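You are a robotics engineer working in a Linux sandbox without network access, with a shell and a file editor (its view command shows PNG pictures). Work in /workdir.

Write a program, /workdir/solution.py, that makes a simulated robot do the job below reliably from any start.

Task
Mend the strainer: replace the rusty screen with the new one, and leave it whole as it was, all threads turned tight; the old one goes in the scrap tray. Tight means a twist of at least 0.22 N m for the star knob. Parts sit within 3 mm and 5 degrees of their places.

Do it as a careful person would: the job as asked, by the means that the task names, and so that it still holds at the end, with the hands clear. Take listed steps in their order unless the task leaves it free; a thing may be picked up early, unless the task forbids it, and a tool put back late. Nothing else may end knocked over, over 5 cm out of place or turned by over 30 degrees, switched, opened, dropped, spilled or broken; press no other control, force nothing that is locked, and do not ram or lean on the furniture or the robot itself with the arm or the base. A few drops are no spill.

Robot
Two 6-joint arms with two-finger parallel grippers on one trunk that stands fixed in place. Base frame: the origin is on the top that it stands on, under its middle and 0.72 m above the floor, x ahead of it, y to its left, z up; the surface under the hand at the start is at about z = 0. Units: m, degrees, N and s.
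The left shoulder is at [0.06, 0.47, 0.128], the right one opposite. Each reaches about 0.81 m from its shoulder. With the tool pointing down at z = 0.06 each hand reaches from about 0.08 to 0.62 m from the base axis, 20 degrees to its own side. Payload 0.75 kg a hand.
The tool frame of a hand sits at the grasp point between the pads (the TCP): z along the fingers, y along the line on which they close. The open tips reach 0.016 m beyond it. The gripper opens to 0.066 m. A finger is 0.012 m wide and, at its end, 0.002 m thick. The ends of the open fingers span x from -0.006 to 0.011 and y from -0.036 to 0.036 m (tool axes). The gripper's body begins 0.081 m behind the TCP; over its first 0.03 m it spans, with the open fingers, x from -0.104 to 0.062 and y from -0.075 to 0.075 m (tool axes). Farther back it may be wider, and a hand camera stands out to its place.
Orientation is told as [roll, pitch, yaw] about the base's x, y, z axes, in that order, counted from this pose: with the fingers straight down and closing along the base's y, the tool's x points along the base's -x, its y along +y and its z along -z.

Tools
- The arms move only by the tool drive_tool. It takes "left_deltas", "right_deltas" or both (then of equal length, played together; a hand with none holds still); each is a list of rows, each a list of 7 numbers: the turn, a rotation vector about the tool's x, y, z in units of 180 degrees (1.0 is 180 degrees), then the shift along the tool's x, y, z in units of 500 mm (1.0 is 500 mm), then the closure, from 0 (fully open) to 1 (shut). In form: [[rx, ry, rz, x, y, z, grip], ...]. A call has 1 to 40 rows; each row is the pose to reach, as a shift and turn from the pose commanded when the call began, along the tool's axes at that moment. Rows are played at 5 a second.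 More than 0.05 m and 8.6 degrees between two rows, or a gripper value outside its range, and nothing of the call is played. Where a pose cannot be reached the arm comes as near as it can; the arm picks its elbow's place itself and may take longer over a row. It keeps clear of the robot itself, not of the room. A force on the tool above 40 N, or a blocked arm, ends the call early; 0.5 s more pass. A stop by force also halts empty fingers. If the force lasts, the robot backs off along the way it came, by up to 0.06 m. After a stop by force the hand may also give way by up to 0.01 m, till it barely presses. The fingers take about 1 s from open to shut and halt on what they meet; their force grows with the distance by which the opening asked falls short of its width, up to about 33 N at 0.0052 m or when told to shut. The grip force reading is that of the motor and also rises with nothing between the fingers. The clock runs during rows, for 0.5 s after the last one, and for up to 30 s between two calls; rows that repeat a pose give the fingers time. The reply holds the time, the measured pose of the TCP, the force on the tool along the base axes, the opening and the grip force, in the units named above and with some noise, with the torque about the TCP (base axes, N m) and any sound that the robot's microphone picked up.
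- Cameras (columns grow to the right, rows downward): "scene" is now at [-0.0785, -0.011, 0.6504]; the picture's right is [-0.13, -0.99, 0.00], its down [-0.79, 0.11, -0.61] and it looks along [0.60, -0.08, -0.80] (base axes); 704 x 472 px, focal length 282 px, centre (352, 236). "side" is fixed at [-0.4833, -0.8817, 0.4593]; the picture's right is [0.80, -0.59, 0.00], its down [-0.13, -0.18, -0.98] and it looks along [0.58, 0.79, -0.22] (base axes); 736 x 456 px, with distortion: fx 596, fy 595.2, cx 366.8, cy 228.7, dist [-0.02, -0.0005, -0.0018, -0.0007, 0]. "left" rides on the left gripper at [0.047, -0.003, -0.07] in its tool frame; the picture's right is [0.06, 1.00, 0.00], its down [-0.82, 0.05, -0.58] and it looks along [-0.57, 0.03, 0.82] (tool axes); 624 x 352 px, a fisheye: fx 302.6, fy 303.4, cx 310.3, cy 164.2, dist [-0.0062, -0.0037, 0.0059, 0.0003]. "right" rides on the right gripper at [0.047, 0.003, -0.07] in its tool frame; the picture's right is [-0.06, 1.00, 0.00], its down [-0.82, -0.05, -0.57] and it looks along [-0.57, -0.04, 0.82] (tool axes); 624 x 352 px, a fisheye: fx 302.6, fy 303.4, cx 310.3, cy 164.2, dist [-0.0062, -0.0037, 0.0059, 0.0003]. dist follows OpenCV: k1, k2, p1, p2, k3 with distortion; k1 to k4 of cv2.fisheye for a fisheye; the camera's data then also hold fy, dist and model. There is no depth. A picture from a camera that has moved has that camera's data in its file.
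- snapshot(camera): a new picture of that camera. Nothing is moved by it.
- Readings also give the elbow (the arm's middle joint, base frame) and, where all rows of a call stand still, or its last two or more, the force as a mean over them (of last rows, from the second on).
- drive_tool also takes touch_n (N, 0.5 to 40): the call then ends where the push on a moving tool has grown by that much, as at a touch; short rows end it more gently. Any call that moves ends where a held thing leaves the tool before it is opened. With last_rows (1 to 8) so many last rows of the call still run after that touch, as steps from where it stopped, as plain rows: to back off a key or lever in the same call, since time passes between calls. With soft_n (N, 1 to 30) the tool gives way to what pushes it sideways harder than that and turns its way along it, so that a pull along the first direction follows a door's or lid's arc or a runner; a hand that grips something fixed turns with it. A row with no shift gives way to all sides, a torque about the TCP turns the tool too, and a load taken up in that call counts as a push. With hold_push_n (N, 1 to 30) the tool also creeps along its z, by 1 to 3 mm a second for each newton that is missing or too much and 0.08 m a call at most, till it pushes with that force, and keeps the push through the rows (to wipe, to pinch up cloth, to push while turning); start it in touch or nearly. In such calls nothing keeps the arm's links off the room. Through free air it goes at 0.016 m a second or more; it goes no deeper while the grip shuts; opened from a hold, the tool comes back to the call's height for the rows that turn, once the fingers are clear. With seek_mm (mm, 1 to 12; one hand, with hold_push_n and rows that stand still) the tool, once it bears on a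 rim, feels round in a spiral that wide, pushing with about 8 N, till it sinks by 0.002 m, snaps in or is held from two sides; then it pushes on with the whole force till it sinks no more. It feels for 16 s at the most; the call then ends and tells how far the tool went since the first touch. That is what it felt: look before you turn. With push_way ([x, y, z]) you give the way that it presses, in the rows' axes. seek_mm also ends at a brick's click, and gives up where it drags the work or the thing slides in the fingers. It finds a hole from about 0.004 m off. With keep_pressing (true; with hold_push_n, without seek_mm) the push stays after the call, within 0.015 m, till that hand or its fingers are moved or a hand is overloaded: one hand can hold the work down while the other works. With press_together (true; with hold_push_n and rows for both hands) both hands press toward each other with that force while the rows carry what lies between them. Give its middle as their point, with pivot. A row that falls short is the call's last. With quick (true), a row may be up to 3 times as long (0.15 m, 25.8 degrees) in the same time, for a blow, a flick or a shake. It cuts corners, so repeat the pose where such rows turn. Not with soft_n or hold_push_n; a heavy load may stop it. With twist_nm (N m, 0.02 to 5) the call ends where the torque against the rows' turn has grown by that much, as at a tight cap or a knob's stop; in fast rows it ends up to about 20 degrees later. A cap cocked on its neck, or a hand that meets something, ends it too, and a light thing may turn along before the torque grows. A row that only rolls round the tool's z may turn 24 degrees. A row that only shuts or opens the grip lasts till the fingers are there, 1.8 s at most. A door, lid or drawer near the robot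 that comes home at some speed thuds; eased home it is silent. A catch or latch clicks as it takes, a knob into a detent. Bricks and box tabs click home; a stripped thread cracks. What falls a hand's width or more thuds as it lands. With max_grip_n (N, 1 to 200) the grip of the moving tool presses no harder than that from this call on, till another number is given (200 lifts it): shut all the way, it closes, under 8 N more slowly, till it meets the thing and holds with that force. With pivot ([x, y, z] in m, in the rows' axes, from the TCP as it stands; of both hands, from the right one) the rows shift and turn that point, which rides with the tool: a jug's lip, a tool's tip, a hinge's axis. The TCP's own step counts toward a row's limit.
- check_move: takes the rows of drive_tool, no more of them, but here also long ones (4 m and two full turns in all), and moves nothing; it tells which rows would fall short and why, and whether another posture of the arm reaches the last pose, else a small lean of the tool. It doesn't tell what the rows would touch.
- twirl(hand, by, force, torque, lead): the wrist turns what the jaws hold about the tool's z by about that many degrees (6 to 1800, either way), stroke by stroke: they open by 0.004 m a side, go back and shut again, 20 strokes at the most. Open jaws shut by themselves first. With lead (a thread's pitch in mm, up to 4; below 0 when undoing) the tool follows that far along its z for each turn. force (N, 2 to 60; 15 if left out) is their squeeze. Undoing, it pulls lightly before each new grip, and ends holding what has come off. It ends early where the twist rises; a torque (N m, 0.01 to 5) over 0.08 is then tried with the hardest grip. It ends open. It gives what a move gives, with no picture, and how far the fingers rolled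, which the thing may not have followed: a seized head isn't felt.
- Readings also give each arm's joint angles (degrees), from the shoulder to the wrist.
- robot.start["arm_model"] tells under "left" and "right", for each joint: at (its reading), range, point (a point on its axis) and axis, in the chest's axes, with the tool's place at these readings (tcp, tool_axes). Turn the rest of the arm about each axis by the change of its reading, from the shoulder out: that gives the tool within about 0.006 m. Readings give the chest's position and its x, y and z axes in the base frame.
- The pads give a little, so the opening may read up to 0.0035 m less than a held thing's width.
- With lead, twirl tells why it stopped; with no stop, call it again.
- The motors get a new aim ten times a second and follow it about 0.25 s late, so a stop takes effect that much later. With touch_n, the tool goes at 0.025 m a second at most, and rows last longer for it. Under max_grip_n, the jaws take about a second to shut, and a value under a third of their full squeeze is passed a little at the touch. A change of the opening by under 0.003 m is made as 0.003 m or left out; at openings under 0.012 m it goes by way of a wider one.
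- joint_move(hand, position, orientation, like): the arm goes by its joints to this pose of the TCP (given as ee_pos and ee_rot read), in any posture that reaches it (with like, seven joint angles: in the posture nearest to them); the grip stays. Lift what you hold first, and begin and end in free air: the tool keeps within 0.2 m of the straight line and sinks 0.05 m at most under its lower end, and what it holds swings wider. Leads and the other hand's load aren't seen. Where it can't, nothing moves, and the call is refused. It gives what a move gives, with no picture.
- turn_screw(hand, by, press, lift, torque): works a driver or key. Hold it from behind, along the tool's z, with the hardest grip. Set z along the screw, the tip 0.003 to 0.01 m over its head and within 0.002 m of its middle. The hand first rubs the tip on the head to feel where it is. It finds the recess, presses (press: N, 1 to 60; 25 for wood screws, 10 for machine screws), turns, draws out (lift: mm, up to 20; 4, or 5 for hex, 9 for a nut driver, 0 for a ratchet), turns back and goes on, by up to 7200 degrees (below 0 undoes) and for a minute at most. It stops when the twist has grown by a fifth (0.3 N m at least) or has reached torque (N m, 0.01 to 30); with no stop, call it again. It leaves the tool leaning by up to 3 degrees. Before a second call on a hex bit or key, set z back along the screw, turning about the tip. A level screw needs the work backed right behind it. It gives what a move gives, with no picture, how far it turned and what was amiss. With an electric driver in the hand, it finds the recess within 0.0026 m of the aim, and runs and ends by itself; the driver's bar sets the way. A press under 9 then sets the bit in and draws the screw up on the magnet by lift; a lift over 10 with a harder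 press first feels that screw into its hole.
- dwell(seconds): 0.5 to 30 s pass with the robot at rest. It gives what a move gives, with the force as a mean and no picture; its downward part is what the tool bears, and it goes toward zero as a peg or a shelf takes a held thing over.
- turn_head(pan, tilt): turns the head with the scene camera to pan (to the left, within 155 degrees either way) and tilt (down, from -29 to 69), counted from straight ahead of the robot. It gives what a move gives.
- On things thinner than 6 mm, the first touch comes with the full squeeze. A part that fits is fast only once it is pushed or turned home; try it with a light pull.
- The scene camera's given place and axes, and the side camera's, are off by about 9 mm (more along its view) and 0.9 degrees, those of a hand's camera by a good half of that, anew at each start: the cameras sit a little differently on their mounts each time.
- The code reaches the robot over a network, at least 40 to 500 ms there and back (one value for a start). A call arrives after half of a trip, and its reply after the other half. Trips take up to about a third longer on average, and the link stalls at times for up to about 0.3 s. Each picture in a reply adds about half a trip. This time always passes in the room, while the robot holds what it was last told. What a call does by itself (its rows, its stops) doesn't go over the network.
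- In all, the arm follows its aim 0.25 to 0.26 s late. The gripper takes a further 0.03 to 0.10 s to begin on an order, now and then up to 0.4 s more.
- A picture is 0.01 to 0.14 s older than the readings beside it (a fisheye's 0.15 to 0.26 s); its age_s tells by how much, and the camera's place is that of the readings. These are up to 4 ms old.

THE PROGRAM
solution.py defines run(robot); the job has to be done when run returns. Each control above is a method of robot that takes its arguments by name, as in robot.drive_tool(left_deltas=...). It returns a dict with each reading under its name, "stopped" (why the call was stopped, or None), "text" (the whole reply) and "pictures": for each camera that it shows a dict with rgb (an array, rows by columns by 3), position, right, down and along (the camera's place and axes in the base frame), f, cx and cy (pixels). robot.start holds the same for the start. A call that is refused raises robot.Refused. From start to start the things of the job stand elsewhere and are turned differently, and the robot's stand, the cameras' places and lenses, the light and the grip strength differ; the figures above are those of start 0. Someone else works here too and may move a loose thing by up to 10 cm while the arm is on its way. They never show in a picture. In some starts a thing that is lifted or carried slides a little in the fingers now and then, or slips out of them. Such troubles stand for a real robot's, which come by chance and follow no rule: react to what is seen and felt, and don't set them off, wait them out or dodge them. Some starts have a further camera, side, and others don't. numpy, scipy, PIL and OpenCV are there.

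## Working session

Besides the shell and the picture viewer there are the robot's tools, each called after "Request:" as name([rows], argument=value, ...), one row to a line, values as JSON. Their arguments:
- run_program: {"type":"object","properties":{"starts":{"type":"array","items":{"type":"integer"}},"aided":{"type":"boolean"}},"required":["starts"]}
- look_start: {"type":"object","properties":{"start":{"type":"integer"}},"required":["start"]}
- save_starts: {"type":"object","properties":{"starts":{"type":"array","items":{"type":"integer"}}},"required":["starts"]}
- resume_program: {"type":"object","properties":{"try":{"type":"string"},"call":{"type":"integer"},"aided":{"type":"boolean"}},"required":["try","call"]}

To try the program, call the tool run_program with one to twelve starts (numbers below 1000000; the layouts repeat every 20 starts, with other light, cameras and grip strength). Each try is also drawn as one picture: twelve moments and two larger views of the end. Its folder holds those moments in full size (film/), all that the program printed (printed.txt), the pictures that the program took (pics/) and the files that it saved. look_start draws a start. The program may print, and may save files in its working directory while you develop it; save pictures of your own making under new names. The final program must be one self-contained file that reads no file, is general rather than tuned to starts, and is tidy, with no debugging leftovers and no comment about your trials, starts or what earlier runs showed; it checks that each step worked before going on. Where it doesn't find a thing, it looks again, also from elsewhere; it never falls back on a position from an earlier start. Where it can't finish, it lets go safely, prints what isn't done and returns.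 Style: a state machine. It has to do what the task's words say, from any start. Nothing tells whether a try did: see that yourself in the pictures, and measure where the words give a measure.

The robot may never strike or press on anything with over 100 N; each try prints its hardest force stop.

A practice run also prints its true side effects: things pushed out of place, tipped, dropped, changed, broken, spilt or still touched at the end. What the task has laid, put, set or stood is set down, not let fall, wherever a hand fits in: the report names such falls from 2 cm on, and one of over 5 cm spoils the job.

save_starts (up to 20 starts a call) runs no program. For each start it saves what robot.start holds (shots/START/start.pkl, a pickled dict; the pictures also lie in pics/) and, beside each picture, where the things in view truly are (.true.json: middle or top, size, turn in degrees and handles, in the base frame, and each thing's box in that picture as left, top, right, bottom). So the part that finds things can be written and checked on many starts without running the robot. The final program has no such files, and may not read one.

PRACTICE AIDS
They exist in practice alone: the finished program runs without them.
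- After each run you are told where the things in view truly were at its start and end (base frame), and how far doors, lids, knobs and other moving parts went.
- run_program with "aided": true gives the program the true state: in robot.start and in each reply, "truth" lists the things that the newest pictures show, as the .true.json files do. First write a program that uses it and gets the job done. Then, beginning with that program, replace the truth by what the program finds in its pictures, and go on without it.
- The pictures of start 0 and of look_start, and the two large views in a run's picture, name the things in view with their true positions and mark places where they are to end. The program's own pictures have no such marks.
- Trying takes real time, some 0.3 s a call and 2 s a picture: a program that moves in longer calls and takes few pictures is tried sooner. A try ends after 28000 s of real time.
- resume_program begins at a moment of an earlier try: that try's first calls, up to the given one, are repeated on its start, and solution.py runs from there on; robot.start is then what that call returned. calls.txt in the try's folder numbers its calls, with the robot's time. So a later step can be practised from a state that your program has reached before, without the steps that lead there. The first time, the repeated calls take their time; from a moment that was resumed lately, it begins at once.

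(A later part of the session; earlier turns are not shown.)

```bash
cd /workdir && cat src/h_job.py dev/trace.py dev/hook.py dev/rep.py dev/calls.py
```

```text
# ---------------------------------------------------------------- the job

HEAD_POSES = [(5, 62), (-15, 56), (25, 56), (5, 48), (5, 69)]
TIGHT_TWIST = 0.36


class Job:
    """The steps of the job. Each may be begun again after trouble, and raises Trouble unless it has worked."""

    def __init__(self, robot):
        self.robot, self.bench, self.head = robot, Bench(), None
        self.hands = [Hand(robot, side, self.bench) for side in ("left", "right")]
        self.hand = self.hands[0]

    def use(self, hand):
        for other in self.hands:
            if other is not hand:
                other.park()
        self.hand = hand
        hand.learn_errors()
        return hand

    def nearest_hands(self, *points):
        return sorted(self.hands, key=lambda hand: max(norm((point - hand.shoulder)[:2]) for point in points))

    # -- finding things

    def overviews(self):
        for hand in self.hands:
            hand.park()
        for head in HEAD_POSES:
            if head != self.head:
                self.robot.turn_head(pan=head[0], tilt=head[1])
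                self.robot.dwell(seconds=0.5)
                self.head = head
            picture = self.robot.snapshot(camera="scene")["pictures"]["scene"]
            yield View(picture, self.bench.base @ camera_pose(picture))

    def survey(self):
        bench = self.bench
        for hand in self.hands:
            if not hand.parked:
                hand.move(raised(hand.tool, max(0.0, 0.33 - hand.tool[2, 3])), hand.rest_pose())
                hand.parked = True
        if bench.overview is None:
            self.find_strainer()
        for thing in (bench.tray, bench.leaflet, bench.new_screen):
            if thing.place is None:
                self.hunt(thing)

    def find_strainer(self):
        for view in self.overviews():
            score, where = search(view, BODY, [turn("z", yaw) for yaw in range(-90, 90, 15)],
                                  np.array([0.25, 0, 0]), 0.3, 1.8)
            fit = fit_part(view, BODY, where, [], sigmas([0.01, 0.01, 10], [10, 10, 0.01]), (5, 3, 2, 2))
            if score > 0.3 and fit.share > 0.35:
                self.bench.base, self.bench.overview = inv(fit.where), view
                view.camera = self.bench.base @ view.camera
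                for hand in self.hands:
                    hand.base_guess = self.bench.base
                return
        raise Trouble("the strainer is not to be seen")

    def hunt(self, thing):
        """Look all over the bench for a thing: from the head first, then with the hands."""
        bench = self.bench
        thing.place = None
        for view in itertools.islice(self.overviews(), 5 if thing is bench.leaflet else 2):
            thing.place = bench.spot(view, thing, (0.2, 0, 0) if thing is bench.leaflet else (0.05, 0, 0), 0.42)
            if thing.place is not None:
                return
        for centre in disc(0.23, 0.16):
            hand = self.use(self.nearest_hands(centre)[0])
            tools = hand.viewpoints(centre + [0, 0, 0.13], 0.04, 0.12)
            if tools:
                hand.go(tools)
                thing.place = bench.spot(hand.look(), thing, centre, 0.15)
                if thing.place is not None:
                    return
        raise Trouble(f"the {thing.name} is not to be found")

    def locate(self, thing, *goals):
        """Make sure from close by where a loose thing is."""
        for attempt in range(4):
            if thing.place is None:
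                self.hunt(thing)
            hand = self.use(self.nearest_hands(thing.place[:3, 3], *goals)[0])
            hand.set_opening(OPEN_WIDTH)
            tools = hand.viewpoints(apply(thing.place, [0, 0, thing.height]), 0.05, 0.1, without=[thing])
            hand.go(tools[attempt % max(1, len(tools)):])
            view = hand.look()
            found = self.bench.confirm(view, thing, thing.place)
            if found is not None:
                thing.place = found
                return
            thing.place = self.bench.spot(view, thing, thing.place[:3, 3] * [1, 1, 0], 0.13)
        raise Trouble(f"the {thing.name} cannot be made out")

    # -- moving parts

    def take(self, part, goal, tilts=(0,)):
        """Pick a part up with a hand that can bring it to a goal."""
        if not part.seated:
            self.locate(part, goal)
        for hand in self.nearest_hands(part.place[:3, 3], goal):
            tools = hand.ranked([part.place @ grasp for grasp in part.grasps(tilts)], part.entry + 0.015, 0.003,
                                self.bench.seated() if part.seated else [part], part.width + 0.02)
            if tools:
                self.use(hand).pick_up(part, inv(part.place) @ tools[0])
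                return hand
        raise Trouble(f"there is no way to grip the {part.name}")

    def set_aside(self, hand):
        part = hand.held
        hand.put_aside()
        found = self.bench.confirm(hand.look(), part, part.place)
        if found is None:
            raise Trouble(f"the {part.name} is not where it was put")
        part.place = found

    def remove(self, part):
        if part.seated:
            self.set_aside(self.take(part, part.seat[:3, 3]))
        else:
            self.locate(part)

    def scrap(self):
        bench = self.bench
        self.locate(bench.tray)
        hand = self.take(bench.old_screen, bench.tray.place[:3, 3], (0, -12, 12, -24, 24))
        hand.put_down([raised(bench.tray.place, 0.004)], bench.tray)

    def fit(self, part):
        hand = self.take(part, part.seat[:3, 3])
        hand.insert(part.seat)
        hand.let_go()
        part.place, part.seated = part.seat, True

    # -- the knobs

    def grasp_knob(self, knob, undo):
        """Bring the open fingers round a knob on its stud. Gives the hand, its yaw and the length of its strokes."""
        hand = self.use(self.nearest_hands(knob.seat[:3, 3])[0])
        hand.set_opening(OPEN_WIDTH)
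        top = apply(knob.on_thread, [0, 0, knob.height])
        hand.go(hand.viewpoints(top, 0.01, 0.05, without=[knob]))
        _, where = search(hand.look(), KNOB, [turn("z", yaw) for yaw in range(0, 60, 5)], knob.on_thread[:3, 3],
                          0.002, 1.8)
        low, high = hand.sweep(apply(knob.on_thread, [0, 0, knob.grip_height]))
        flat = heading(where) + 90
        yaw = low + (flat - low) % 60 if undo else high - (high - flat) % 60
        knob.place = knob.on_thread @ turn("z", yaw - 90)
        hand.reach_for(knob, above((0, 0, knob.grip_height), 90))
        return hand, yaw, (high - yaw if undo else yaw - low - 20) // 60 * 60

    def unscrew(self, knob):
        if not knob.seated:
            return self.locate(knob)
        hand, yaw, stroke = self.grasp_knob(knob, undo=True)
        knob.tight = False
        while True:
            hand.centre_on(above(apply(knob.on_thread, [0, 0, knob.grip_height]), yaw))
            hand.set_opening(0, rolled(stroke, 20), max_grip_n=200)
            if hand.reply["stopped"] or not hand.holds(knob):
                raise Trouble(f"the {knob.name} does not turn")
            knob.turns -= stroke
            knob.place = knob.on_thread @ turn("z", heading(hand.tool) - 90)
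            if knob.turns < 360 and not self.caught(hand):
                break
            if knob.turns < -1500:
                knob.turns = 0
                raise Trouble(f"the {knob.name} does not come off")
            hand.set_opening(0.048, rolled(-stroke, 22))
        knob.place = raised(knob.place, hand.tool[2, 3] - knob.grip_height - knob.place[2, 3])
        hand.lift(knob)
        self.set_aside(hand)

    @staticmethod
    def caught(hand):
        """Pull lightly at the knob in the fingers, to feel whether the thread holds it."""
        height = hand.tool[2, 3]
        hand.nudge_by([shift(z=-0.007), shift(z=-0.014)])
        if hand.tool[2, 3] - height > 3 * MM:
            return False
        hand.nudge_by([shift(z=0.012)])
        return True

    def start_thread(self, knob):
        hand = self.take(knob, knob.seat[:3, 3])
        knob.turns = 0
        seat = knob.on_thread
        low, high = hand.sweep(apply(seat, [0, 0, knob.grip_height]))
        entry, stroke = knob.seat[2, 3] + knob.entry - seat[2, 3], (high - low - 20) // 60 * 60
        seat = seat @ turn("z", high - heading(inv(hand.grip)))
        hand.go([raised(seat @ inv(hand.grip), entry + 0.02)])
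        for _ in range(3):
            hand.lower_into(seat, entry)
            hand.nudge_by(rolled(-stroke, 10))
            hand.check_hold()
            if self.caught(hand):
                hand.held, knob.place, knob.seated, knob.turns = None, seat, True, stroke
                hand.set_opening(0.048, rolled(stroke, 22))
                return hand, high, stroke
            hand.rise(0.012)
            hand.nudge_by(rolled(stroke, 22))
        raise Trouble(f"the {knob.name} does not catch its thread")

    def screw_on(self, knob):
        hand, yaw, stroke = self.grasp_knob(knob, undo=False) if knob.seated else self.start_thread(knob)
        free_twists = []
        while True:
            hand.centre_on(above(apply(knob.on_thread, [0, 0, knob.grip_height]), yaw))
            hand.set_opening(0, max_grip_n=200)
            if not hand.holds(knob):
                raise Trouble(f"the fingers missed the {knob.name}")
            nearly_home = knob.turns + stroke > knob.THREAD - 360
            hand.nudge_by(rolled(-stroke, 6 if nearly_home else 16), twist_nm=0.15)
            turned = (yaw - heading(hand.tool) + 15) % 360 - 15
            knob.turns += turned
            free_twist = np.median(free_twists) if free_twists else 0.06
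            if (hand.reply["stopped"] or self.twist(hand) > free_twist + 0.12) and self.tighten(hand, free_twist):
                break
            if knob.turns > knob.THREAD + 1500:
                knob.turns = knob.THREAD
                raise Trouble(f"the {knob.name} does not get tight")
            if not nearly_home:
                free_twists.append(self.twist(hand))
            hand.set_opening(0.048, rolled((yaw - heading(hand.command) + 15) % 360 - 15, 22))
        hand.set_opening(0.05)
        hand.rise(0.05)
        knob.turns, knob.tight = knob.THREAD, True
        knob.place = knob.on_thread

    @staticmethod
    def twist(hand):
        return hand.reply[f"{hand.side}_torque"][2]

    def tighten(self, hand, free_twist):
        """Turn on in small steps until the twist is there. False where the knob only runs on."""
        twists = []
        for _ in range(12):
            hand.nudge_by([turn("z", 2)] * 3)
            twists.append(self.twist(hand) - free_twist)
            if len(twists) > 1 and np.mean(twists[-2:]) > TIGHT_TWIST:
                return True
        return False

    # -- trouble and the end

    def recover(self):
        """Get the working hand empty and up into free air."""
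        hand = self.hand
        if hand.parked or self.bench.overview is None:
            return
        if hand.held and hand.holds(hand.held):
            hand.rise(np.clip(0.19 - hand.tool[2, 3], 0, 0.02))
            hand.put_aside()
        else:
            hand.held = None
            hand.set_opening(max(hand.width, 0.05))
            hand.rise(np.clip(0.17 - hand.tool[2, 3], 0, 0.045))

    def withdraw(self):
        for hand in self.hands:
            hand.park()


def steps_of(job):
    bench = job.bench
    return [("look over the bench", job.survey),
            *((f"unscrew the {knob.name}", partial(job.unscrew, knob)) for knob in bench.knobs[::-1]),
            ("lift off the clamp bar", partial(job.remove, bench.bar)),
            ("lift off the cover", partial(job.remove, bench.cover)),
            ("scrap the rusty screen", job.scrap),
            ("put in the new screen", partial(job.fit, bench.new_screen)),
            ("put on the cover", partial(job.fit, bench.cover)),
            ("put on the clamp bar", partial(job.fit, bench.bar)),
            *((f"screw on the {knob.name}", partial(job.screw_on, knob)) for knob in bench.knobs),
            ("take the hands away", job.withdraw)]


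class State(enum.Enum):
    WORKING, RECOVERING, GIVING_UP, FINISHED = range(4)


def run(robot):
    job = Job(robot)
    steps, state, failures = steps_of(job), State.WORKING, 0
    while state is not State.FINISHED:
        try:
            if state is State.WORKING:
                name, step = steps[0]
                step()
                print(f"done: {name}")
                steps, failures = steps[1:], 0
                state = State.WORKING if steps else State.FINISHED
            elif state is State.RECOVERING:
                job.recover()
                state = State.WORKING
            else:
                state = State.FINISHED
                print("not done: " + "; ".join(name for name, _ in steps))
                job.recover()
                job.withdraw()
        except (Trouble, robot.Refused) as trouble:
            print(f"trouble: {trouble}")
            failures += 1
            if state is not State.FINISHED:
                state = State.RECOVERING if failures < 8 else State.GIVING_UP
# ---- dev trace
import time, traceback
_job = {}
def _truth_of(h, part):
    names = {'cover': 'strainer cover'}.get(part.name, 'star knob' if 'knob' in part.name else part.name)
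    for e in h.robot.log[::-1][:3]:
        t = [x for x in truth(e[2], names) if 'centre' in x] if 'truth' in e[2] else []
        if t and 'c' in _job: return [((np.array(x['centre']) - _job['c']) * 1000).round().astype(int).tolist() + [x['yaw'], x['tilt']] for x in t]
def P(r, *a):
    if r.live: print(len(r.log) - 1, 't%d' % _job.get('clock', 0), *a, file=_job['f'], flush=True)
def wrap_m(cls, name, fn):
    old = getattr(cls, name); static = isinstance(cls.__dict__[name], staticmethod)
    def g(*a, **k):
        out = old(*a, **k); fn(out, *a, **k); return out
    setattr(cls, name, staticmethod(g) if static else g)
def mm(x): return None if x is None else (np.asarray(x) * 1000).round(1)
def pz(w): return None if w is None else f'{mm(w[:3, 3])} h{heading(w):.1f} l{lean(w):.1f}'
def _read(out, s, reply): _job['clock'] = reply.get('clock', 0)
wrap_m(Arm, 'read', _read)
wrap_m(Arm, 'settle', lambda o, s, t, w, p=EYE, **k: P(s.robot, 'settle', o, mm(s.off(t, p))))
wrap_m(Hand, 'go', lambda o, s, *a, **k: P(s.robot, s.side, 'go', pz(o), 'off', mm(s.off(o)), 'w', s.width))
wrap_m(Hand, 'sink', lambda o, s, t, *a: P(s.robot, 'sink', mm(s.off(t)), 'F', s.reply[s.side + '_ft_force']))
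wrap_m(Hand, 'lift', lambda o, s, p: P(s.robot, 'lift', p.name, 'grip', pz(s.grip), 'w', s.width))
wrap_m(Hand, 'regauge', lambda o, s: P(s.robot, 'regauge', o, pz(s.grip), 'part', pz(s.tool @ s.grip), _truth_of(s, s.held)))
wrap_m(Hand, 'lower_into', lambda o, s, seat, e: P(s.robot, 'in seat', mm((s.tool @ s.grip - seat)[:3, 3]), 'F', s.reply[s.side + '_ft_force'], _truth_of(s, s.held)))
wrap_m(Hand, 'sweep', lambda o, s, p: P(s.robot, 'sweep', np.round(o)))
wrap_m(Job, 'caught', lambda o, s: P(s.robot, 'caught', o, pz(s.tool)))
wrap_m(Job, 'twist', lambda o, s: P(s.robot, 'twist', o, 'yaw %.1f' % heading(s.tool), mm(s.tool[:3, 3]), s.reply['stopped'] or ''))
wrap_m(Bench, 'spot', lambda o, s, v, t, *a, **k: P(_job['r'], 'spot', t.name, pz(o), _job.get('score')))
wrap_m(Bench, 'confirm', lambda o, s, v, t, e, *a, **k: P(_job['r'], 'confirm', t.name, pz(o), _job.get('score'), _job.get('fit'), _truth_of(_job['job'].hand, t)))
wrap_m(Arm, 'sight', lambda o, s, *a: P(s.robot, 'sight', o, _job.get('fit'), 'nudge', mm((s.nudge @ s.tool - s.tool)[:3, 3])))
wrap_m(Job, '__init__', lambda o, s, r: _job.update(job=s))
_search, _fit_pose, _run = search, fit_pose, run
def search(*a):
    o = _search(*a); _job['score'] = round(float(o[0]), 2); return o
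def fit_pose(*a):
    o = _fit_pose(*a); _job['fit'] = (o.agreeing, round(o.share, 2)); return o
_print = print
def print(*a, **k):
    if 'file' in k: return _print(*a, **k)
    if _job['r'].live:
        if not a[0].startswith('done'): _print(len(_job['r'].log) - 1, *a)
        P(_job['r'], '##', *a)
REPLAY = (None, 0)
def run(robot):
    r = _job['r'] = Logged(robot, *REPLAY); _job['f'] = open('trace.txt', 'w'); t0 = time.time()
    t = truth(r.start, 'strainer cover')
    if t: _job['c'] = np.array(t[0]['centre']) * [1, 1, 0]
    try: _run(r)
    except Exception: _print(traceback.format_exc()[-900:])
    finally:
        r.save(); _print('calls', len(r.log), 'clock', _job.get('clock'), 'real %d' % (time.time() - t0), 'cpu %d' % time.process_time())


# ---- dev hook
import pickle
np.set_printoptions(precision=2, suppress=True, linewidth=200)
class Logged:
    def __init__(s, robot, replay=None, upto=0):
        s._r = robot; s.Refused = robot.Refused
        s.old = pickle.load(open(f'/workdir/runs/{replay}/log.pkl', 'rb'))[:upto + 1] if replay else [('start', {}, robot.start)]
        s.start = s.old[0][2]; s.log = s.old[:1]
    @property
    def live(s): return len(s.log) >= len(s.old)
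    def __getattr__(s, name):
        def f(**kw):
            if not s.live:
                e = s.old[len(s.log)]; assert e[0] == name, (len(s.log), e[0], name)
                s.log.append(e); return e[2]
            out = getattr(s._r, name)(**kw); s.log.append((name, kw, out)); return out
        return f
    def save(s): pickle.dump(s.log, open('log.pkl', 'wb'))
def show(a, tag='', more=''):
    if not a.robot.live: return
    l = a.reply; h = a.side; T = a.tool
    print(len(a.robot.log) - 1, tag, (T[:3, 3] * 1000).round(1), 'tilt', np.degrees(T[:2, 2]).round(1), 'yaw', round(heading(T), 1), 'F', l[h + '_ft_force'], 'Tz', l[h + '_torque'][2], 'w', l[h + '_width'], l['stopped'] or '', extra(l), more)
def extra(reply):
    skip = ('left_', 'right_', 'chest', 'head', 'clock', 'left j', 'right j', 'stopped')
    return ' | '.join(x for x in reply['text'].split('\n') if not x.startswith(skip))
def truth(reply, name):
    return [t for t in reply.get('truth', {}).get('things', []) if t['name'] == name] if isinstance(reply.get('truth'), dict) else [t for t in reply.get('truth', []) if t['name'] == name]
def tr(reply, name): return [(t['centre'], t['yaw'], t['tilt']) for t in truth(reply, name) if 'centre' in t]
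def roll(a, yaw, step=20, **kw):
    d = heading(a.tool) - yaw
    d = d if abs(d) > 1e-3 else 1e-3
    n = int(np.ceil(abs(d) / step))
    return a.nudge_by([turn('z', d * (i + 1) / n) for i in range(n)], **kw)
"""Replay a run's log through solution.py (built with dev/trace.py) up to a call; gives the job."""
import sys, os, pickle, importlib.util
sys.path.insert(0, '/workdir/dev')
class End(BaseException): pass
def replay(run, upto, verbose=False):
    spec = importlib.util.spec_from_file_location('sol', '/workdir/solution.py'); m = importlib.util.module_from_spec(spec); spec.loader.exec_module(m)
    class R:
        Refused = ValueError
        def __getattr__(s, name):
            def f(**kw): raise End()
            return f
    m.REPLAY = (run, upto); m.Logged.save = lambda s: None
    if verbose: m.P = lambda r, *a: len(r.log) > verbose and print(len(r.log) - 1, *a)
    os.chdir('/tmp')
    try: m.run(R())
    except End: pass
    os.chdir('/workdir')
    return m, m._job['job']
import sys,pickle,numpy as np
log=pickle.load(open(f'/workdir/runs/{sys.argv[1]}/log.pkl','rb'))
for i in range(int(sys.argv[2]),min(len(log),int(sys.argv[3])+1)):
    n,kw,o=log[i]
    if n!='drive_tool': print(i,n,kw); continue
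    s='left' if 'left_deltas' in kw else 'right'; r=np.array(kw[s+'_deltas'])
    T=[(t['name'][:5],t['centre'],t['yaw'],t['tilt']) for t in o.get('truth',[]) if len(sys.argv)>4 and sys.argv[4] in t['name'] and 'centre' in t]
    print(i,s[0],len(r),'rot',(r[-1,:3]*180).round(1),'d',(r[-1,3:6]*500).round(1),'pos',(np.array(o[s+'_ee_pos'])*1000).round(1),o[s+'_ee_rot'],'F',o[s+'_ft_force'],'Tz',o[s+'_torque'][2],'w',o[s+'_width'],o[s+'_gripper_force'],(o['stopped'] or '')[:70],*T)
```

```bash
cd /workdir && ls runs | tail -20; for r in runs/017_start1 runs/017_start2; do echo == $r; cat $r/trace.txt | cut -c1-220 | head -150; done
```

```text
007_start2
008_start8
009_start8
010_start8
011_start21
011_start44
011_start8
012_start8
013_start44
013_start8
014_start8
015_start8
016_start6
016_start8
017_start0
017_start1
017_start2
017_start6
017_start8
017_start9
== runs/017_start1
6 t5 spot scrap tray [  91.8 -228.4    0. ] h-0.0 l0.0 0.87
7 t5 spot leaflet [215.5 129.7   0. ] h18.0 l0.0 0.83
8 t5 spot new screen [-139.9  198.     0. ] h-0.0 l0.0 0.45
8 t5 ## done: look over the bench
9 t36 right go [-30.   0. 240.] h-0.0 l180.0 off [ 2.  -0.4 -9.7] w 0.066
10 t36 sight True (193, 0.94) nudge [ 0. -0. -0.]
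11 t40 right go [-34.5 -59.7 240. ] h60.0 l180.0 off [ 1.3  1.1 -3.5] w 0.066
12 t40 sight True (195, 0.88) nudge [-0.   0.1 -0. ]
13 t45 right go [ 45.5 -26.2 190. ] h150.0 l180.0 off [ 2.8  0.  -3.6] w 0.066
14 t45 sight True (165, 0.9) nudge [-0.2 -0.  -0.2]
15 t48 right go [ 42.7  15.5 190. ] h-160.0 l180.0 off [ 1.  -1.1 -2.8] w 0.066
16 t48 sight True (157, 0.95) nudge [-0.1 -0.2 -0.2]
18 t52 right go [ 10.  -56.  179.9] h180.0 l180.0 off [ 1.6 -0.5  1. ] w 0.066
19 t52 sight True (188, 0.89) nudge [-0.1 -0.1 -0.2]
19 t52 sweep [-91. 239.]
22 t64 right go [  0.  -56.  159.9] h-90.0 l180.0 off [-0.6 -0.7 -0.5] w 0.051
23 t64 sight True (90, 0.98) nudge [-0.1 -0.3  0. ]
25 t69 settle 1 [-0.1 -0.3  0.3]
26 t71 sink [0.5 0.5 1.2] F [-1.0, 1.0, 3.0]
50 t138 caught True [  0.2 -56.2 135.6] h-150.4 l180.0
55 t150 caught False [  0.2 -57.1 143.3] h-150.6 l179.9
56 t151 lift right star knob grip [ 0.3 -1.  19.5] h90.5 l179.9 w 0.0309
57 t156 right go [-120.3 -101.1   34.5] h-179.5 l179.9 off [-0.   2.3  0.8] w 0.0309
61 t161 sight False (0, 0.0) nudge [0. 0. 0.]
61 t161 confirm right star knob [-118.2 -100.9    0. ] h89.8 l0.0 0.69 (34, 1.0) [[0, 56, 118, -90.0, 0], [-117, -101, 12, 120.0, 0]]
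61 t161 ## done: unscrew the right star knob
63 t173 right go [  -1.8 -363.6  330. ] h-0.5 l180.0 off [-5.1 -2.5  3. ] w 0.051
64 t178 left go [-30.   0. 240.] h-0.0 l180.0 off [-2.  -1.8 -8.3] w 0.066
65 t178 sight True (183, 0.96) nudge [ 0.  0. -0.]
66 t182 left go [-34.5  59.7 240. ] h-60.0 l180.0 off [ 1.2 -0.9 -3.9] w 0.066
67 t182 sight True (164, 0.88) nudge [-0.  -0.2 -0.1]
68 t188 left go [ 45.5  26.2 190. ] h-150.0 l180.0 off [ 1.  -1.7 -2.4] w 0.066
69 t188 sight True (138, 0.88) nudge [-0.4  0.2 -0. ]
70 t191 left go [ 45.1 -37.9 190. ] h140.0 l180.0 off [ 1.  -1.7 -0. ] w 0.066
71 t191 sight True (167, 0.88) nudge [-0.4  0.6  0.2]
73 t196 left go [ 10.   56.  179.9] h180.0 l180.0 off [-2.  -0.3  2. ] w 0.066
74 t196 sight True (139, 0.86) nudge [ 0.1  0.1 -0.2]
74 t196 sweep [-240.   90.]
76 t200 left go [  0.   56.  159.9] h150.0 l180.0 off [0.2 1.1 5.1] w 0.051
77 t200 sight True (80, 0.93) nudge [0.5 0.2 0.7]
80 t207 settle 2 [-0.3  0.7  0.3]
81 t209 sink [-0.2  0.9  1.2] F [0.1, -0.9, 3.3]
105 t276 caught True [  0.2  57.5 136. ] h89.7 l179.9
108 t286 caught False [ -0.7  58.2 143.7] h89.7 l179.8
109 t287 lift left star knob grip [ 2.2 -0.8 19.5] h90.3 l179.8 w 0.0312
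110 t291 left go [  0.5 182.3  34.5] h60.3 l179.8 off [ 1.5 -0.5  0.6] w 0.0312
114 t298 sight False (0, 0.0) nudge [0. 0. 0.]
114 t298 confirm left star knob [  0.8 180.4  -0.3] h-30.1 l0.0 0.57 (34, 1.0) [[1, 179, 12, 119.0, 0], [-117, -101, 12, 120.0, 0]]
114 t298 ## done: unscrew the left star knob
116 t306 left go [  0.    0.  137.2] h-90.0 l180.0 off [-1.3 -1.  -1.4] w 0.0442
117 t306 sight True (43, 0.98) nudge [-0.3 -0.3  0.1]
122 t317 settle 4 [-0.4 -0.4 -1.4]
123 t319 sink [-0.4 -0.6 -0.6] F [0.4, -1.9, 4.4]
125 t323 lift clamp bar grip [-0.   0.5 17.2] h-89.8 l179.4 w 0.0247
126 t330 left go [-240.5  179.9   32.2] h-89.8 l179.4 off [2.7 0.1 1.9] w 0.0247
130 t336 sight False (0, 0.0) nudge [0. 0. 0.]
130 t336 confirm clamp bar [-238.2  180.8    0.1] h0.0 l0.1 0.6 (142, 0.99) [[-238, 180, 7, -90.0, 0]]
130 t336 ## done: lift off the clamp bar
132 t344 left go [  0.   0. 123.] h-60.0 l180.0 off [ 0.5 -3.7  1.3] w 0.0657
133 t344 sight True (81, 0.86) nudge [-0.1 -0.8 -0.1]
138 t355 settle 4 [-0.2  0.5  1.2]
139 t357 sink [ 0.1 -0.1  1.3] F [1.1, -0.9, 4.1]
141 t361 lift cover grip [-0.1  0.6 34.4] h-60.1 l179.8 w 0.0461
142 t367 left go [-40.4 279.7  49.4] h-45.1 l179.8 off [ 2.4 -0.   2.2] w 0.046
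146 t373 sight True (37, 0.8) nudge [-0.2 -0.4 -0.1]
146 t373 confirm cover [-39.2 277.6  -0.5] h15.1 l0.1 0.95 (80, 1.0) [[-39, 278, 19, -78.0, 0]]
146 t373 ## done: lift off the cover
147 t379 left go [  4.8 356.3 330. ] h-0.5 l180.0 off [-2.9  1.6  4.3] w 0.066
149 t385 right go [  41.8 -228.4  131. ] h-0.0 l180.0 off [ 0.2  2.5 -2.6] w 0.066
150 t385 sight True (83, 0.93) nudge [-0.5 -0.2 -0.1]
150 t385 confirm scrap tray [  92.4 -225.7   -0.7] h-0.3 l0.2 0.65 (23, 0.46) [[90, -225, 15, -90.0, 0]]
152 t390 right go [  0.   0. 113.] h30.0 l180.0 off [-0.6  0.5 -4.7] w 0.054
153 t390 sight True (89, 0.84) nudge [ 0.2 -0.1 -0.1]
154 t393 settle 0 [ 0.2 -0.4 -1.3]
155 t395 sink [-0.2  0.4 -1.6] F [2.0, 1.5, 3.8]
157 t399 lift rusty screen grip [-0.5 -0.3 63.7] h29.9 l179.8 w 0.0341
158 t403 right go [  92.2 -225.2  113. ] h-0.4 l179.7 off [-1.8 -1.1  1.9] w 0.0341
161 t410 ## done: scrap the rusty screen
162 t414 right go [  -1.8 -363.6  330. ] h-0.5 l180.0 off [-3.7 -6.6  2.3] w 0.0541
164 t420 left go [-164.9  241.3  167. ] h-60.0 l180.0 off [ 1.3 -0.7  0.5] w 0.066
165 t420 sight True (130, 0.8) nudge [ 0.2 -0.5 -0.1]
165 t420 confirm new screen [-139.3  196.1   -0.1] h0.0 l0.0 0.9 (221, 0.99) [[-139, 196, 34, -41.0, 0]]
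167 t424 left go [-139.3  196.1   96.9] h-60.0 l180.0 off [ 0.9  1.3 -2. ] w 0.054
168 t424 sight True (91, 0.67) nudge [ 0.3 -0.6 -0.2]
168 t424 confirm new screen [-138.6  195.2   -0.6] h0.0 l0.1 0.81 (187, 0.89) [[-139, 196, 34, -41.0, 0]]
170 t429 settle 1 [ 0.1  0.7 -0.9]
171 t432 sink [ 0.5  1.  -0.2] F [0.7, -0.4, 5.4]
174 t435 lift new screen grip [-1.2 -0.2 64.7] h-60.2 l179.6 w 0.0342
175 t439 left go [ -0.5   0.6 140.7] h-45.2 l179.6 off [-0.9  0.1 -3.5] w 0.0342
176 t439 sight True (56, 0.88) nudge [-0.1 -0.3  0.6]
176 t439 regauge True [-1.2 -0.3 64.7] h-60.2 l179.7 part [-1.   0.  72.7] h14.6 l0.7 [[-1, 0, 106, -27.0, 1]]
180 t448 settle 3 [-0.3 -0.1  0.1]
181 t451 sink [ 1.  -0.3  1.3] F [-0.5, -2.0, 3.1]
182 t455 in seat [ 0.1 -1.   0.8] F [1.4, -5.2, 15.1] [[0, -1, 50, -27.0, 0]]
184 t459 ## done: put in the new screen
186 t464 left go [-82.5 302.6 136.5] h-30.0 l180.0 off [-0.2 -1.1  2.3] w 0.066
187 t464 sight False (0, 0.0) nudge [0. 0. 0.]
187 t464 confirm cover [-39.8 278.   -0.8] h15.1 l0.0 0.95 (84, 1.0) [[-39, 278, 19, -78.0, 0]]
189 t468 left go [-39.8 278.1  66.2] h-14.9 l180.0 off [3.5 1.1 0.7] w 0.066
190 t468 sight False (0, 0.0) nudge [0. 0. 0.]
190 t468 confirm cover [-39.1 277.4  -1.1] h15.0 l0.0 0.95 (78, 1.0) [[-39, 278, 19, -78.0, 0]]
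191 t471 settle 0 [ 0.3 -0.3 -0.3]
193 t474 sink [-0.1 -0.3  0.3] F [1.2, 1.0, 5.0]
196 t478 lift cover grip [-0.3 -0.2 33.5] h-29.8 l179.9 w 0.0465
197 t484 left go [ -0.1   0.3 136.5] h-29.8 l179.9 off [-1.  0. -7.] w 0.0465
198 t484 sight True (63, 0.8) nudge [ 0.2 -0.2  0.3]
198 t484 regauge True [-0.3 -0.2 33.5] h-29.8 l179.8 part [-0.4  0.6 95.9] h0.0 l1.1 [[-1, 0, 115, -93.0, 1]]
205 t500 settle 6 [ 0.2 -0.1  0.8]
206 t502 sink [ 0.4 -1.   1. ] F [0.8, -1.6, 0.9]
207 t505 in seat [ 0.3 -0.1 -0.1] F [1.2, -3.8, 6.0] [[0, 0, 75, -93.0, 0]]
209 t508 ## done: put on the cover
211 t516 left go [-263.2  224.2  114.3] h-60.0 l180.0 off [-0.5 -1.3 -0.1] w 0.0657
212 t516 sight True (87, 0.74) nudge [-0.   0.2  0.1]
212 t516 confirm clamp bar [-238.6  180.1   -0.3] h0.2 l0.4 0.94 (230, 0.99) [[-238, 180, 7, -90.0, 0]]
214 t521 left go [-238.7  180.    43.9] h-89.8 l179.6 off [3.7 0.4 1.6] w 0.0446
215 t521 sight False (0, 0.0) nudge [0. 0. 0.]
215 t521 confirm clamp bar [-238.   179.6   -0.5] h0.1 l0.2 0.6 (136, 0.99) [[-238, 180, 7, -90.0, 0]]
217 t526 settle 1 [ 0.6 -0.4  1.1]
219 t529 sink [-0.1 -1.3 -0. ] F [-0.1, -0.6, 4.8]
222 t532 lift clamp bar grip [ 1.6 -0.2 18.7] h-90.0 l179.8 w 0.0247
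223 t539 left go [  0.2  -1.6 158.7] h-90.0 l179.8 off [-2.7 -0.8 -5.3] w 0.0247
224 t539 sight True (35, 1.0) nudge [-0.  -0.1 -0.1]
224 t539 regauge True [ 1.6 -0.2 18.7] h-90.0 l179.5 part [ -2.5  -0.9 134.3] h-0.5 l1.0 [[-2, -2, 141, -90.0, 1]]
229 t551 settle 4 [-0.3  0.1  0.7]
231 t554 sink [ 0.9 -0.   0.1] F [0.1, 1.6, 1.6]
232 t558 in seat [ 0.4 -0.2  0.8] F [1.0, 0.7, 0.8] [[1, -1, 101, -90.0, 0]]
234 t561 ## done: put on the clamp bar
236 t566 left go [  0.8 230.4 122.6] h-90.0 l180.0 off [1.3 0.5 3.9] w 0.0657
237 t566 sight True (168, 0.91) nudge [-0.   0.2 -0. ]
237 t566 confirm left star knob [  1.4 179.   -0.2] h-30.1 l0.1 0.66 (34, 1.0) [[1, 179, 12, 119.0, 0], [-117, -101, 12, 120.0, 0]]
239 t573 left go [  1.5 179.   52.7] h-0.1 l179.9 off [-0.6 -3.3  4.1] w 0.0507
240 t573 sight True (57, 0.78) nudge [ 0.3 -0.1 -0.2]
240 t573 confirm left star knob [  1.9 178.4  -0.7] h-30.1 l0.1 0.67 (34, 1.0) [[1, 179, 12, 119.0, 0], [-117, -101, 12, 120.0, 0]]
243 t580 settle 2 [-0.5 -0.7  0.5]
244 t582 sink [0.8 0.3 0.2] F [-0.4, -0.9, 5.6]
247 t585 lift left star knob grip [ 0.5 -0.2 18.9] h29.9 l179.9 w 0.0309
247 t585 ## trouble: there is no room to turn the knob
249 t590 left go [  0.1 180.5  33.9] h59.9 l179.9 off [ 0.1 -0.6  0.8] w 0.0309
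254 t602 left go [-49.8 180.2 122.9] h-0.0 l180.0 off [-0.9  1.1  0.4] w 0.066
255 t602 sight True (74, 0.75) nudge [ 0.5 -0.2  0.3]
255 t602 confirm left star knob [ -0.2 180.5   0.2] h30.0 l0.0 0.67 (34, 1.0) [[0, 181, 12, 180.0, 0], [-117, -101, 12, 120.0, 0]]
257 t606 left go [ -0.2 180.5  53.1] h-0.0 l180.0 off [-0.  -0.4 -1. ] w 0.051
258 t606 sight True (43, 0.73) nudge [0.1 0.2 0.3]
258 t606 confirm left star knob [ -0.1 180.4  -0.4] h30.0 l0.0 0.67 (34, 1.0) [[0, 181, 12, 180.0, 0], [-117, -101, 12, 120.0, 0]]
259 t609 settle 0 [ 0.5 -0.5 -1.3]
260 t611 sink [-0.4  0.2 -1.3] F [1.0, -0.3, 4.4]
263 t615 lift left star knob grip [-1.1 -0.2 18.1] h-29.7 l179.8 w 0.0311
263 t615 ## trouble: there is no room to turn the knob
265 t620 left go [ -0.7 179.2  33.1] h60.3 l179.8 off [-1.6  0.1 -3.3] w 0.0311
270 t631 left go [-48.8 180.  122.9] h-0.0 l180.0 off [0.4 1.1 1.4] w 0.066
== runs/017_start2
6 t4 spot scrap tray [  92.7 -228.4    0. ] h-0.0 l0.0 0.88
7 t4 spot leaflet [325.2  26.    0. ] h12.0 l0.0 0.69
8 t4 spot new screen [139.5  76.8   0. ] h-0.0 l0.0 0.47
8 t4 ## done: look over the bench
9 t32 left go [-30.   0. 240.] h-0.0 l180.0 off [ 0.2 -2.2 -7.3] w 0.066
10 t32 sight True (188, 0.94) nudge [ 0. -0.  0.]
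11 t36 left go [-34.5  59.7 240. ] h-60.0 l180.0 off [-0.7  0.2 -1.4] w 0.066
12 t36 sight True (198, 0.9) nudge [ 0.1 -0.2 -0.1]
13 t41 left go [ 45.5  26.2 190. ] h-150.0 l180.0 off [ 1.8  0.6 -3.3] w 0.066
14 t41 sight True (171, 0.9) nudge [-0.5 -0.2 -0.1]
15 t46 left go [ 34.5 -59.7 190. ] h120.0 l180.0 off [ 1.5  1.2 -3.5] w 0.066
16 t46 sight True (195, 0.86) nudge [-0.4  0.5 -0.3]
18 t50 left go [  8.7 -61.  179.9] h150.0 l180.0 off [ 0.9 -1.3 -1.2] w 0.066
19 t50 sight True (150, 0.84) nudge [-0.2 -0.1  0.1]
19 t50 sweep [-247.   83.]
21 t53 left go [  0.  -56.  159.9] h150.0 l180.0 off [-1.1  0.5 -5.3] w 0.051
22 t53 sight True (137, 0.85) nudge [-0.3 -0.2  0.1]
25 t60 settle 2 [ 0.3 -0.7 -0.7]
26 t62 sink [ 0.2  0.5 -0.3] F [0.9, -1.0, 3.1]
48 t126 caught True [ -1.2 -56.4 135.6] h29.6 l179.8
53 t136 caught True [ -1.5 -56.7 134.1] h29.6 l179.8
58 t147 caught False [ -1.2 -57.2 146.5] h29.4 l179.6
59 t148 lift right star knob grip [-1.6  0.6 19.5] h90.1 l179.6 w 0.0311
60 t152 left go [119.6 -81.6  34.5] h60.1 l179.6 off [ 3.6 -1.7  0.2] w 0.0311
64 t158 sight True (46, 0.68) nudge [ 0.2  0.3 -0.3]
64 t158 confirm right star knob [122.7 -82.   -0.2] h-29.7 l0.0 0.62 (34, 1.0) [[0, 56, 118, -90.0, 0], [122, -82, 12, 179.0, 0]]
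64 t158 ## done: unscrew the right star knob
66 t164 left go [ -8.7  51.  179.9] h30.0 l180.0 off [-0.9 -0.8  2.7] w 0.066
67 t164 sight True (99, 0.95) nudge [ 0.3  0.2 -0.1]
67 t164 sweep [-246.   84.]
69 t174 left go [  0.   56.  159.9] h150.0 l180.0 off [ 0.5 -0.1  0.2] w 0.051
70 t174 sight True (84, 0.91) nudge [-0.1 -0.1  0.6]
72 t179 settle 1 [ 0.5  0.4 -0.1]
73 t181 sink [ 0.6  0.3 -0.3] F [-0.6, -1.7, 4.8]
100 t252 caught False [  0.8  56.2 138.1] h29.9 l179.8
101 t253 ## trouble: the left arm was stopped: stopped in row 4 (left hand): the force on the tool passed its limit at 43 N (the readings are from after the stop); the commanded pose is now the measured one
102 t254 ## trouble: the left arm was stopped: stopped in row 3 (left hand): the force on the tool passed its limit at 43 N (the readings are from after the stop); the commanded pose is now the measured one
103 t256 ## trouble: the left arm was stopped: stopped in row 3 (left hand): the force on the tool passed its limit at 43 N (the readings are from after the stop); the commanded pose is now the measured one
104 t257 ## trouble: the left arm was stopped: stopped in row 3 (left hand): the force on the tool passed its limit at 42 N (the readings are from after the stop); the commanded pose is now the measured one
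105 t259 ## trouble: the left arm was stopped: stopped in row 4 (left hand): the held thing left the tool; the commanded pose is now the measured one
108 t267 left go [ 94.5 262.4 330. ] h0.0 l180.0 off [-1.4  1.5  2.9] w 0.05
109 t267 spot left star knob None 0.34
112 t267 spot left star knob None 0.33
113 t279 right go [-34.5 -59.7 240. ] h60.0 l180.0 off [ -0.4   2.9 -16.9] w 0.066
114 t279 sight True (133, 0.88) nudge [ 0. -0. -0.]
115 t283 right go [ 24.7 -67.9 240. ] h110.0 l180.0 off [ 3.1  1.8 -9.9] w 0.066
116 t283 sight True (153, 0.83) nudge [ 0.5 -0.1 -0.2]
117 t285 right go [ 34.5 -59.7 190. ] h120.0 l180.0 off [ 1.5  1.5 -4.6] w 0.066
118 t285 sight True (120, 0.77) nudge [ 0.   0.1 -0.2]
119 t289 right go [-24.7 -67.9 190. ] h70.0 l180.0 off [-1.2  0.2 -1.6] w 0.066
120 t289 sight True (144, 0.86) nudge [-0.4 -0.2  0. ]
121 t293 right go [ -20.  -194.6  250. ] h60.0 l180.0 off [-0.9 -0.2  3.2] w 0.066
122 t293 sight True (179, 0.94) nudge [ 0.   0.6 -0.7]
122 t293 spot left star knob None 0.2
123 t298 right go [ 125.4 -180.   250. ] h30.0 l180.0 off [-0.6 -2.1  0.6] w 0.066
124 t298 sight True (94, 0.92) nudge [ 0.1 -0.2 -0.1]
124 t298 spot left star knob None 0.18
125 t304 right go [  94.9 -457.6  330. ] h0.0 l180.0 off [-5.9 -1.3  3.2] w 0.066
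125 t304 ## trouble: the left hand finds no free way
128 t304 spot left star knob None 0.33
131 t304 spot left star knob None 0.31
132 t319 right go [ -20.  -194.6  250. ] h60.0 l180.0 off [ 1.5  0.9 -0.4] w 0.066
133 t319 sight True (146, 0.88) nudge [ 0.2  0.3 -0.3]
133 t319 spot left star knob None 0.2
134 t323 right go [ 125.4 -180.   250. ] h30.0 l180.0 off [ 0.5 -0.8 -6.1] w 0.066
135 t323 sight True (99, 0.94) nudge [-0.1 -0.5  0.1]
135 t323 spot left star knob None 0.18
136 t330 right go [  94.9 -457.6  330. ] h0.0 l180.0 off [-3.  -0.9  2.7] w 0.066
136 t330 ## trouble: the left hand finds no free way
139 t330 spot left star knob None 0.31
142 t330 spot left star knob None 0.34
143 t344 right go [ -20.  -194.6  250. ] h60.0 l180.0 off [ 1.5  0.  -2.4] w 0.066
144 t344 sight True (145, 0.9) nudge [ 0.1  0.2 -0.4]
144 t344 spot left star knob None 0.19
145 t348 right go [ 125.4 -180.   250. ] h30.0 l180.0 off [ 0.2  1.3 -6.5] w 0.066
146 t348 sight True (94, 0.92) nudge [ 0.2 -0.3  0.1]
146 t348 spot left star knob None 0.19
147 t355 right go [  94.9 -457.6  330. ] h0.0 l180.0 off [-6.4 -1.6  3.9] w 0.066
147 t355 ## trouble: the left hand finds no free way
147 t355 ## not done: unscrew the left star knob; lift off the clamp bar; lift off the cover; scrap the rusty screen; put in the new screen; put on the cover; put on the clamp bar; screw on the left star knob; screw on t
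```

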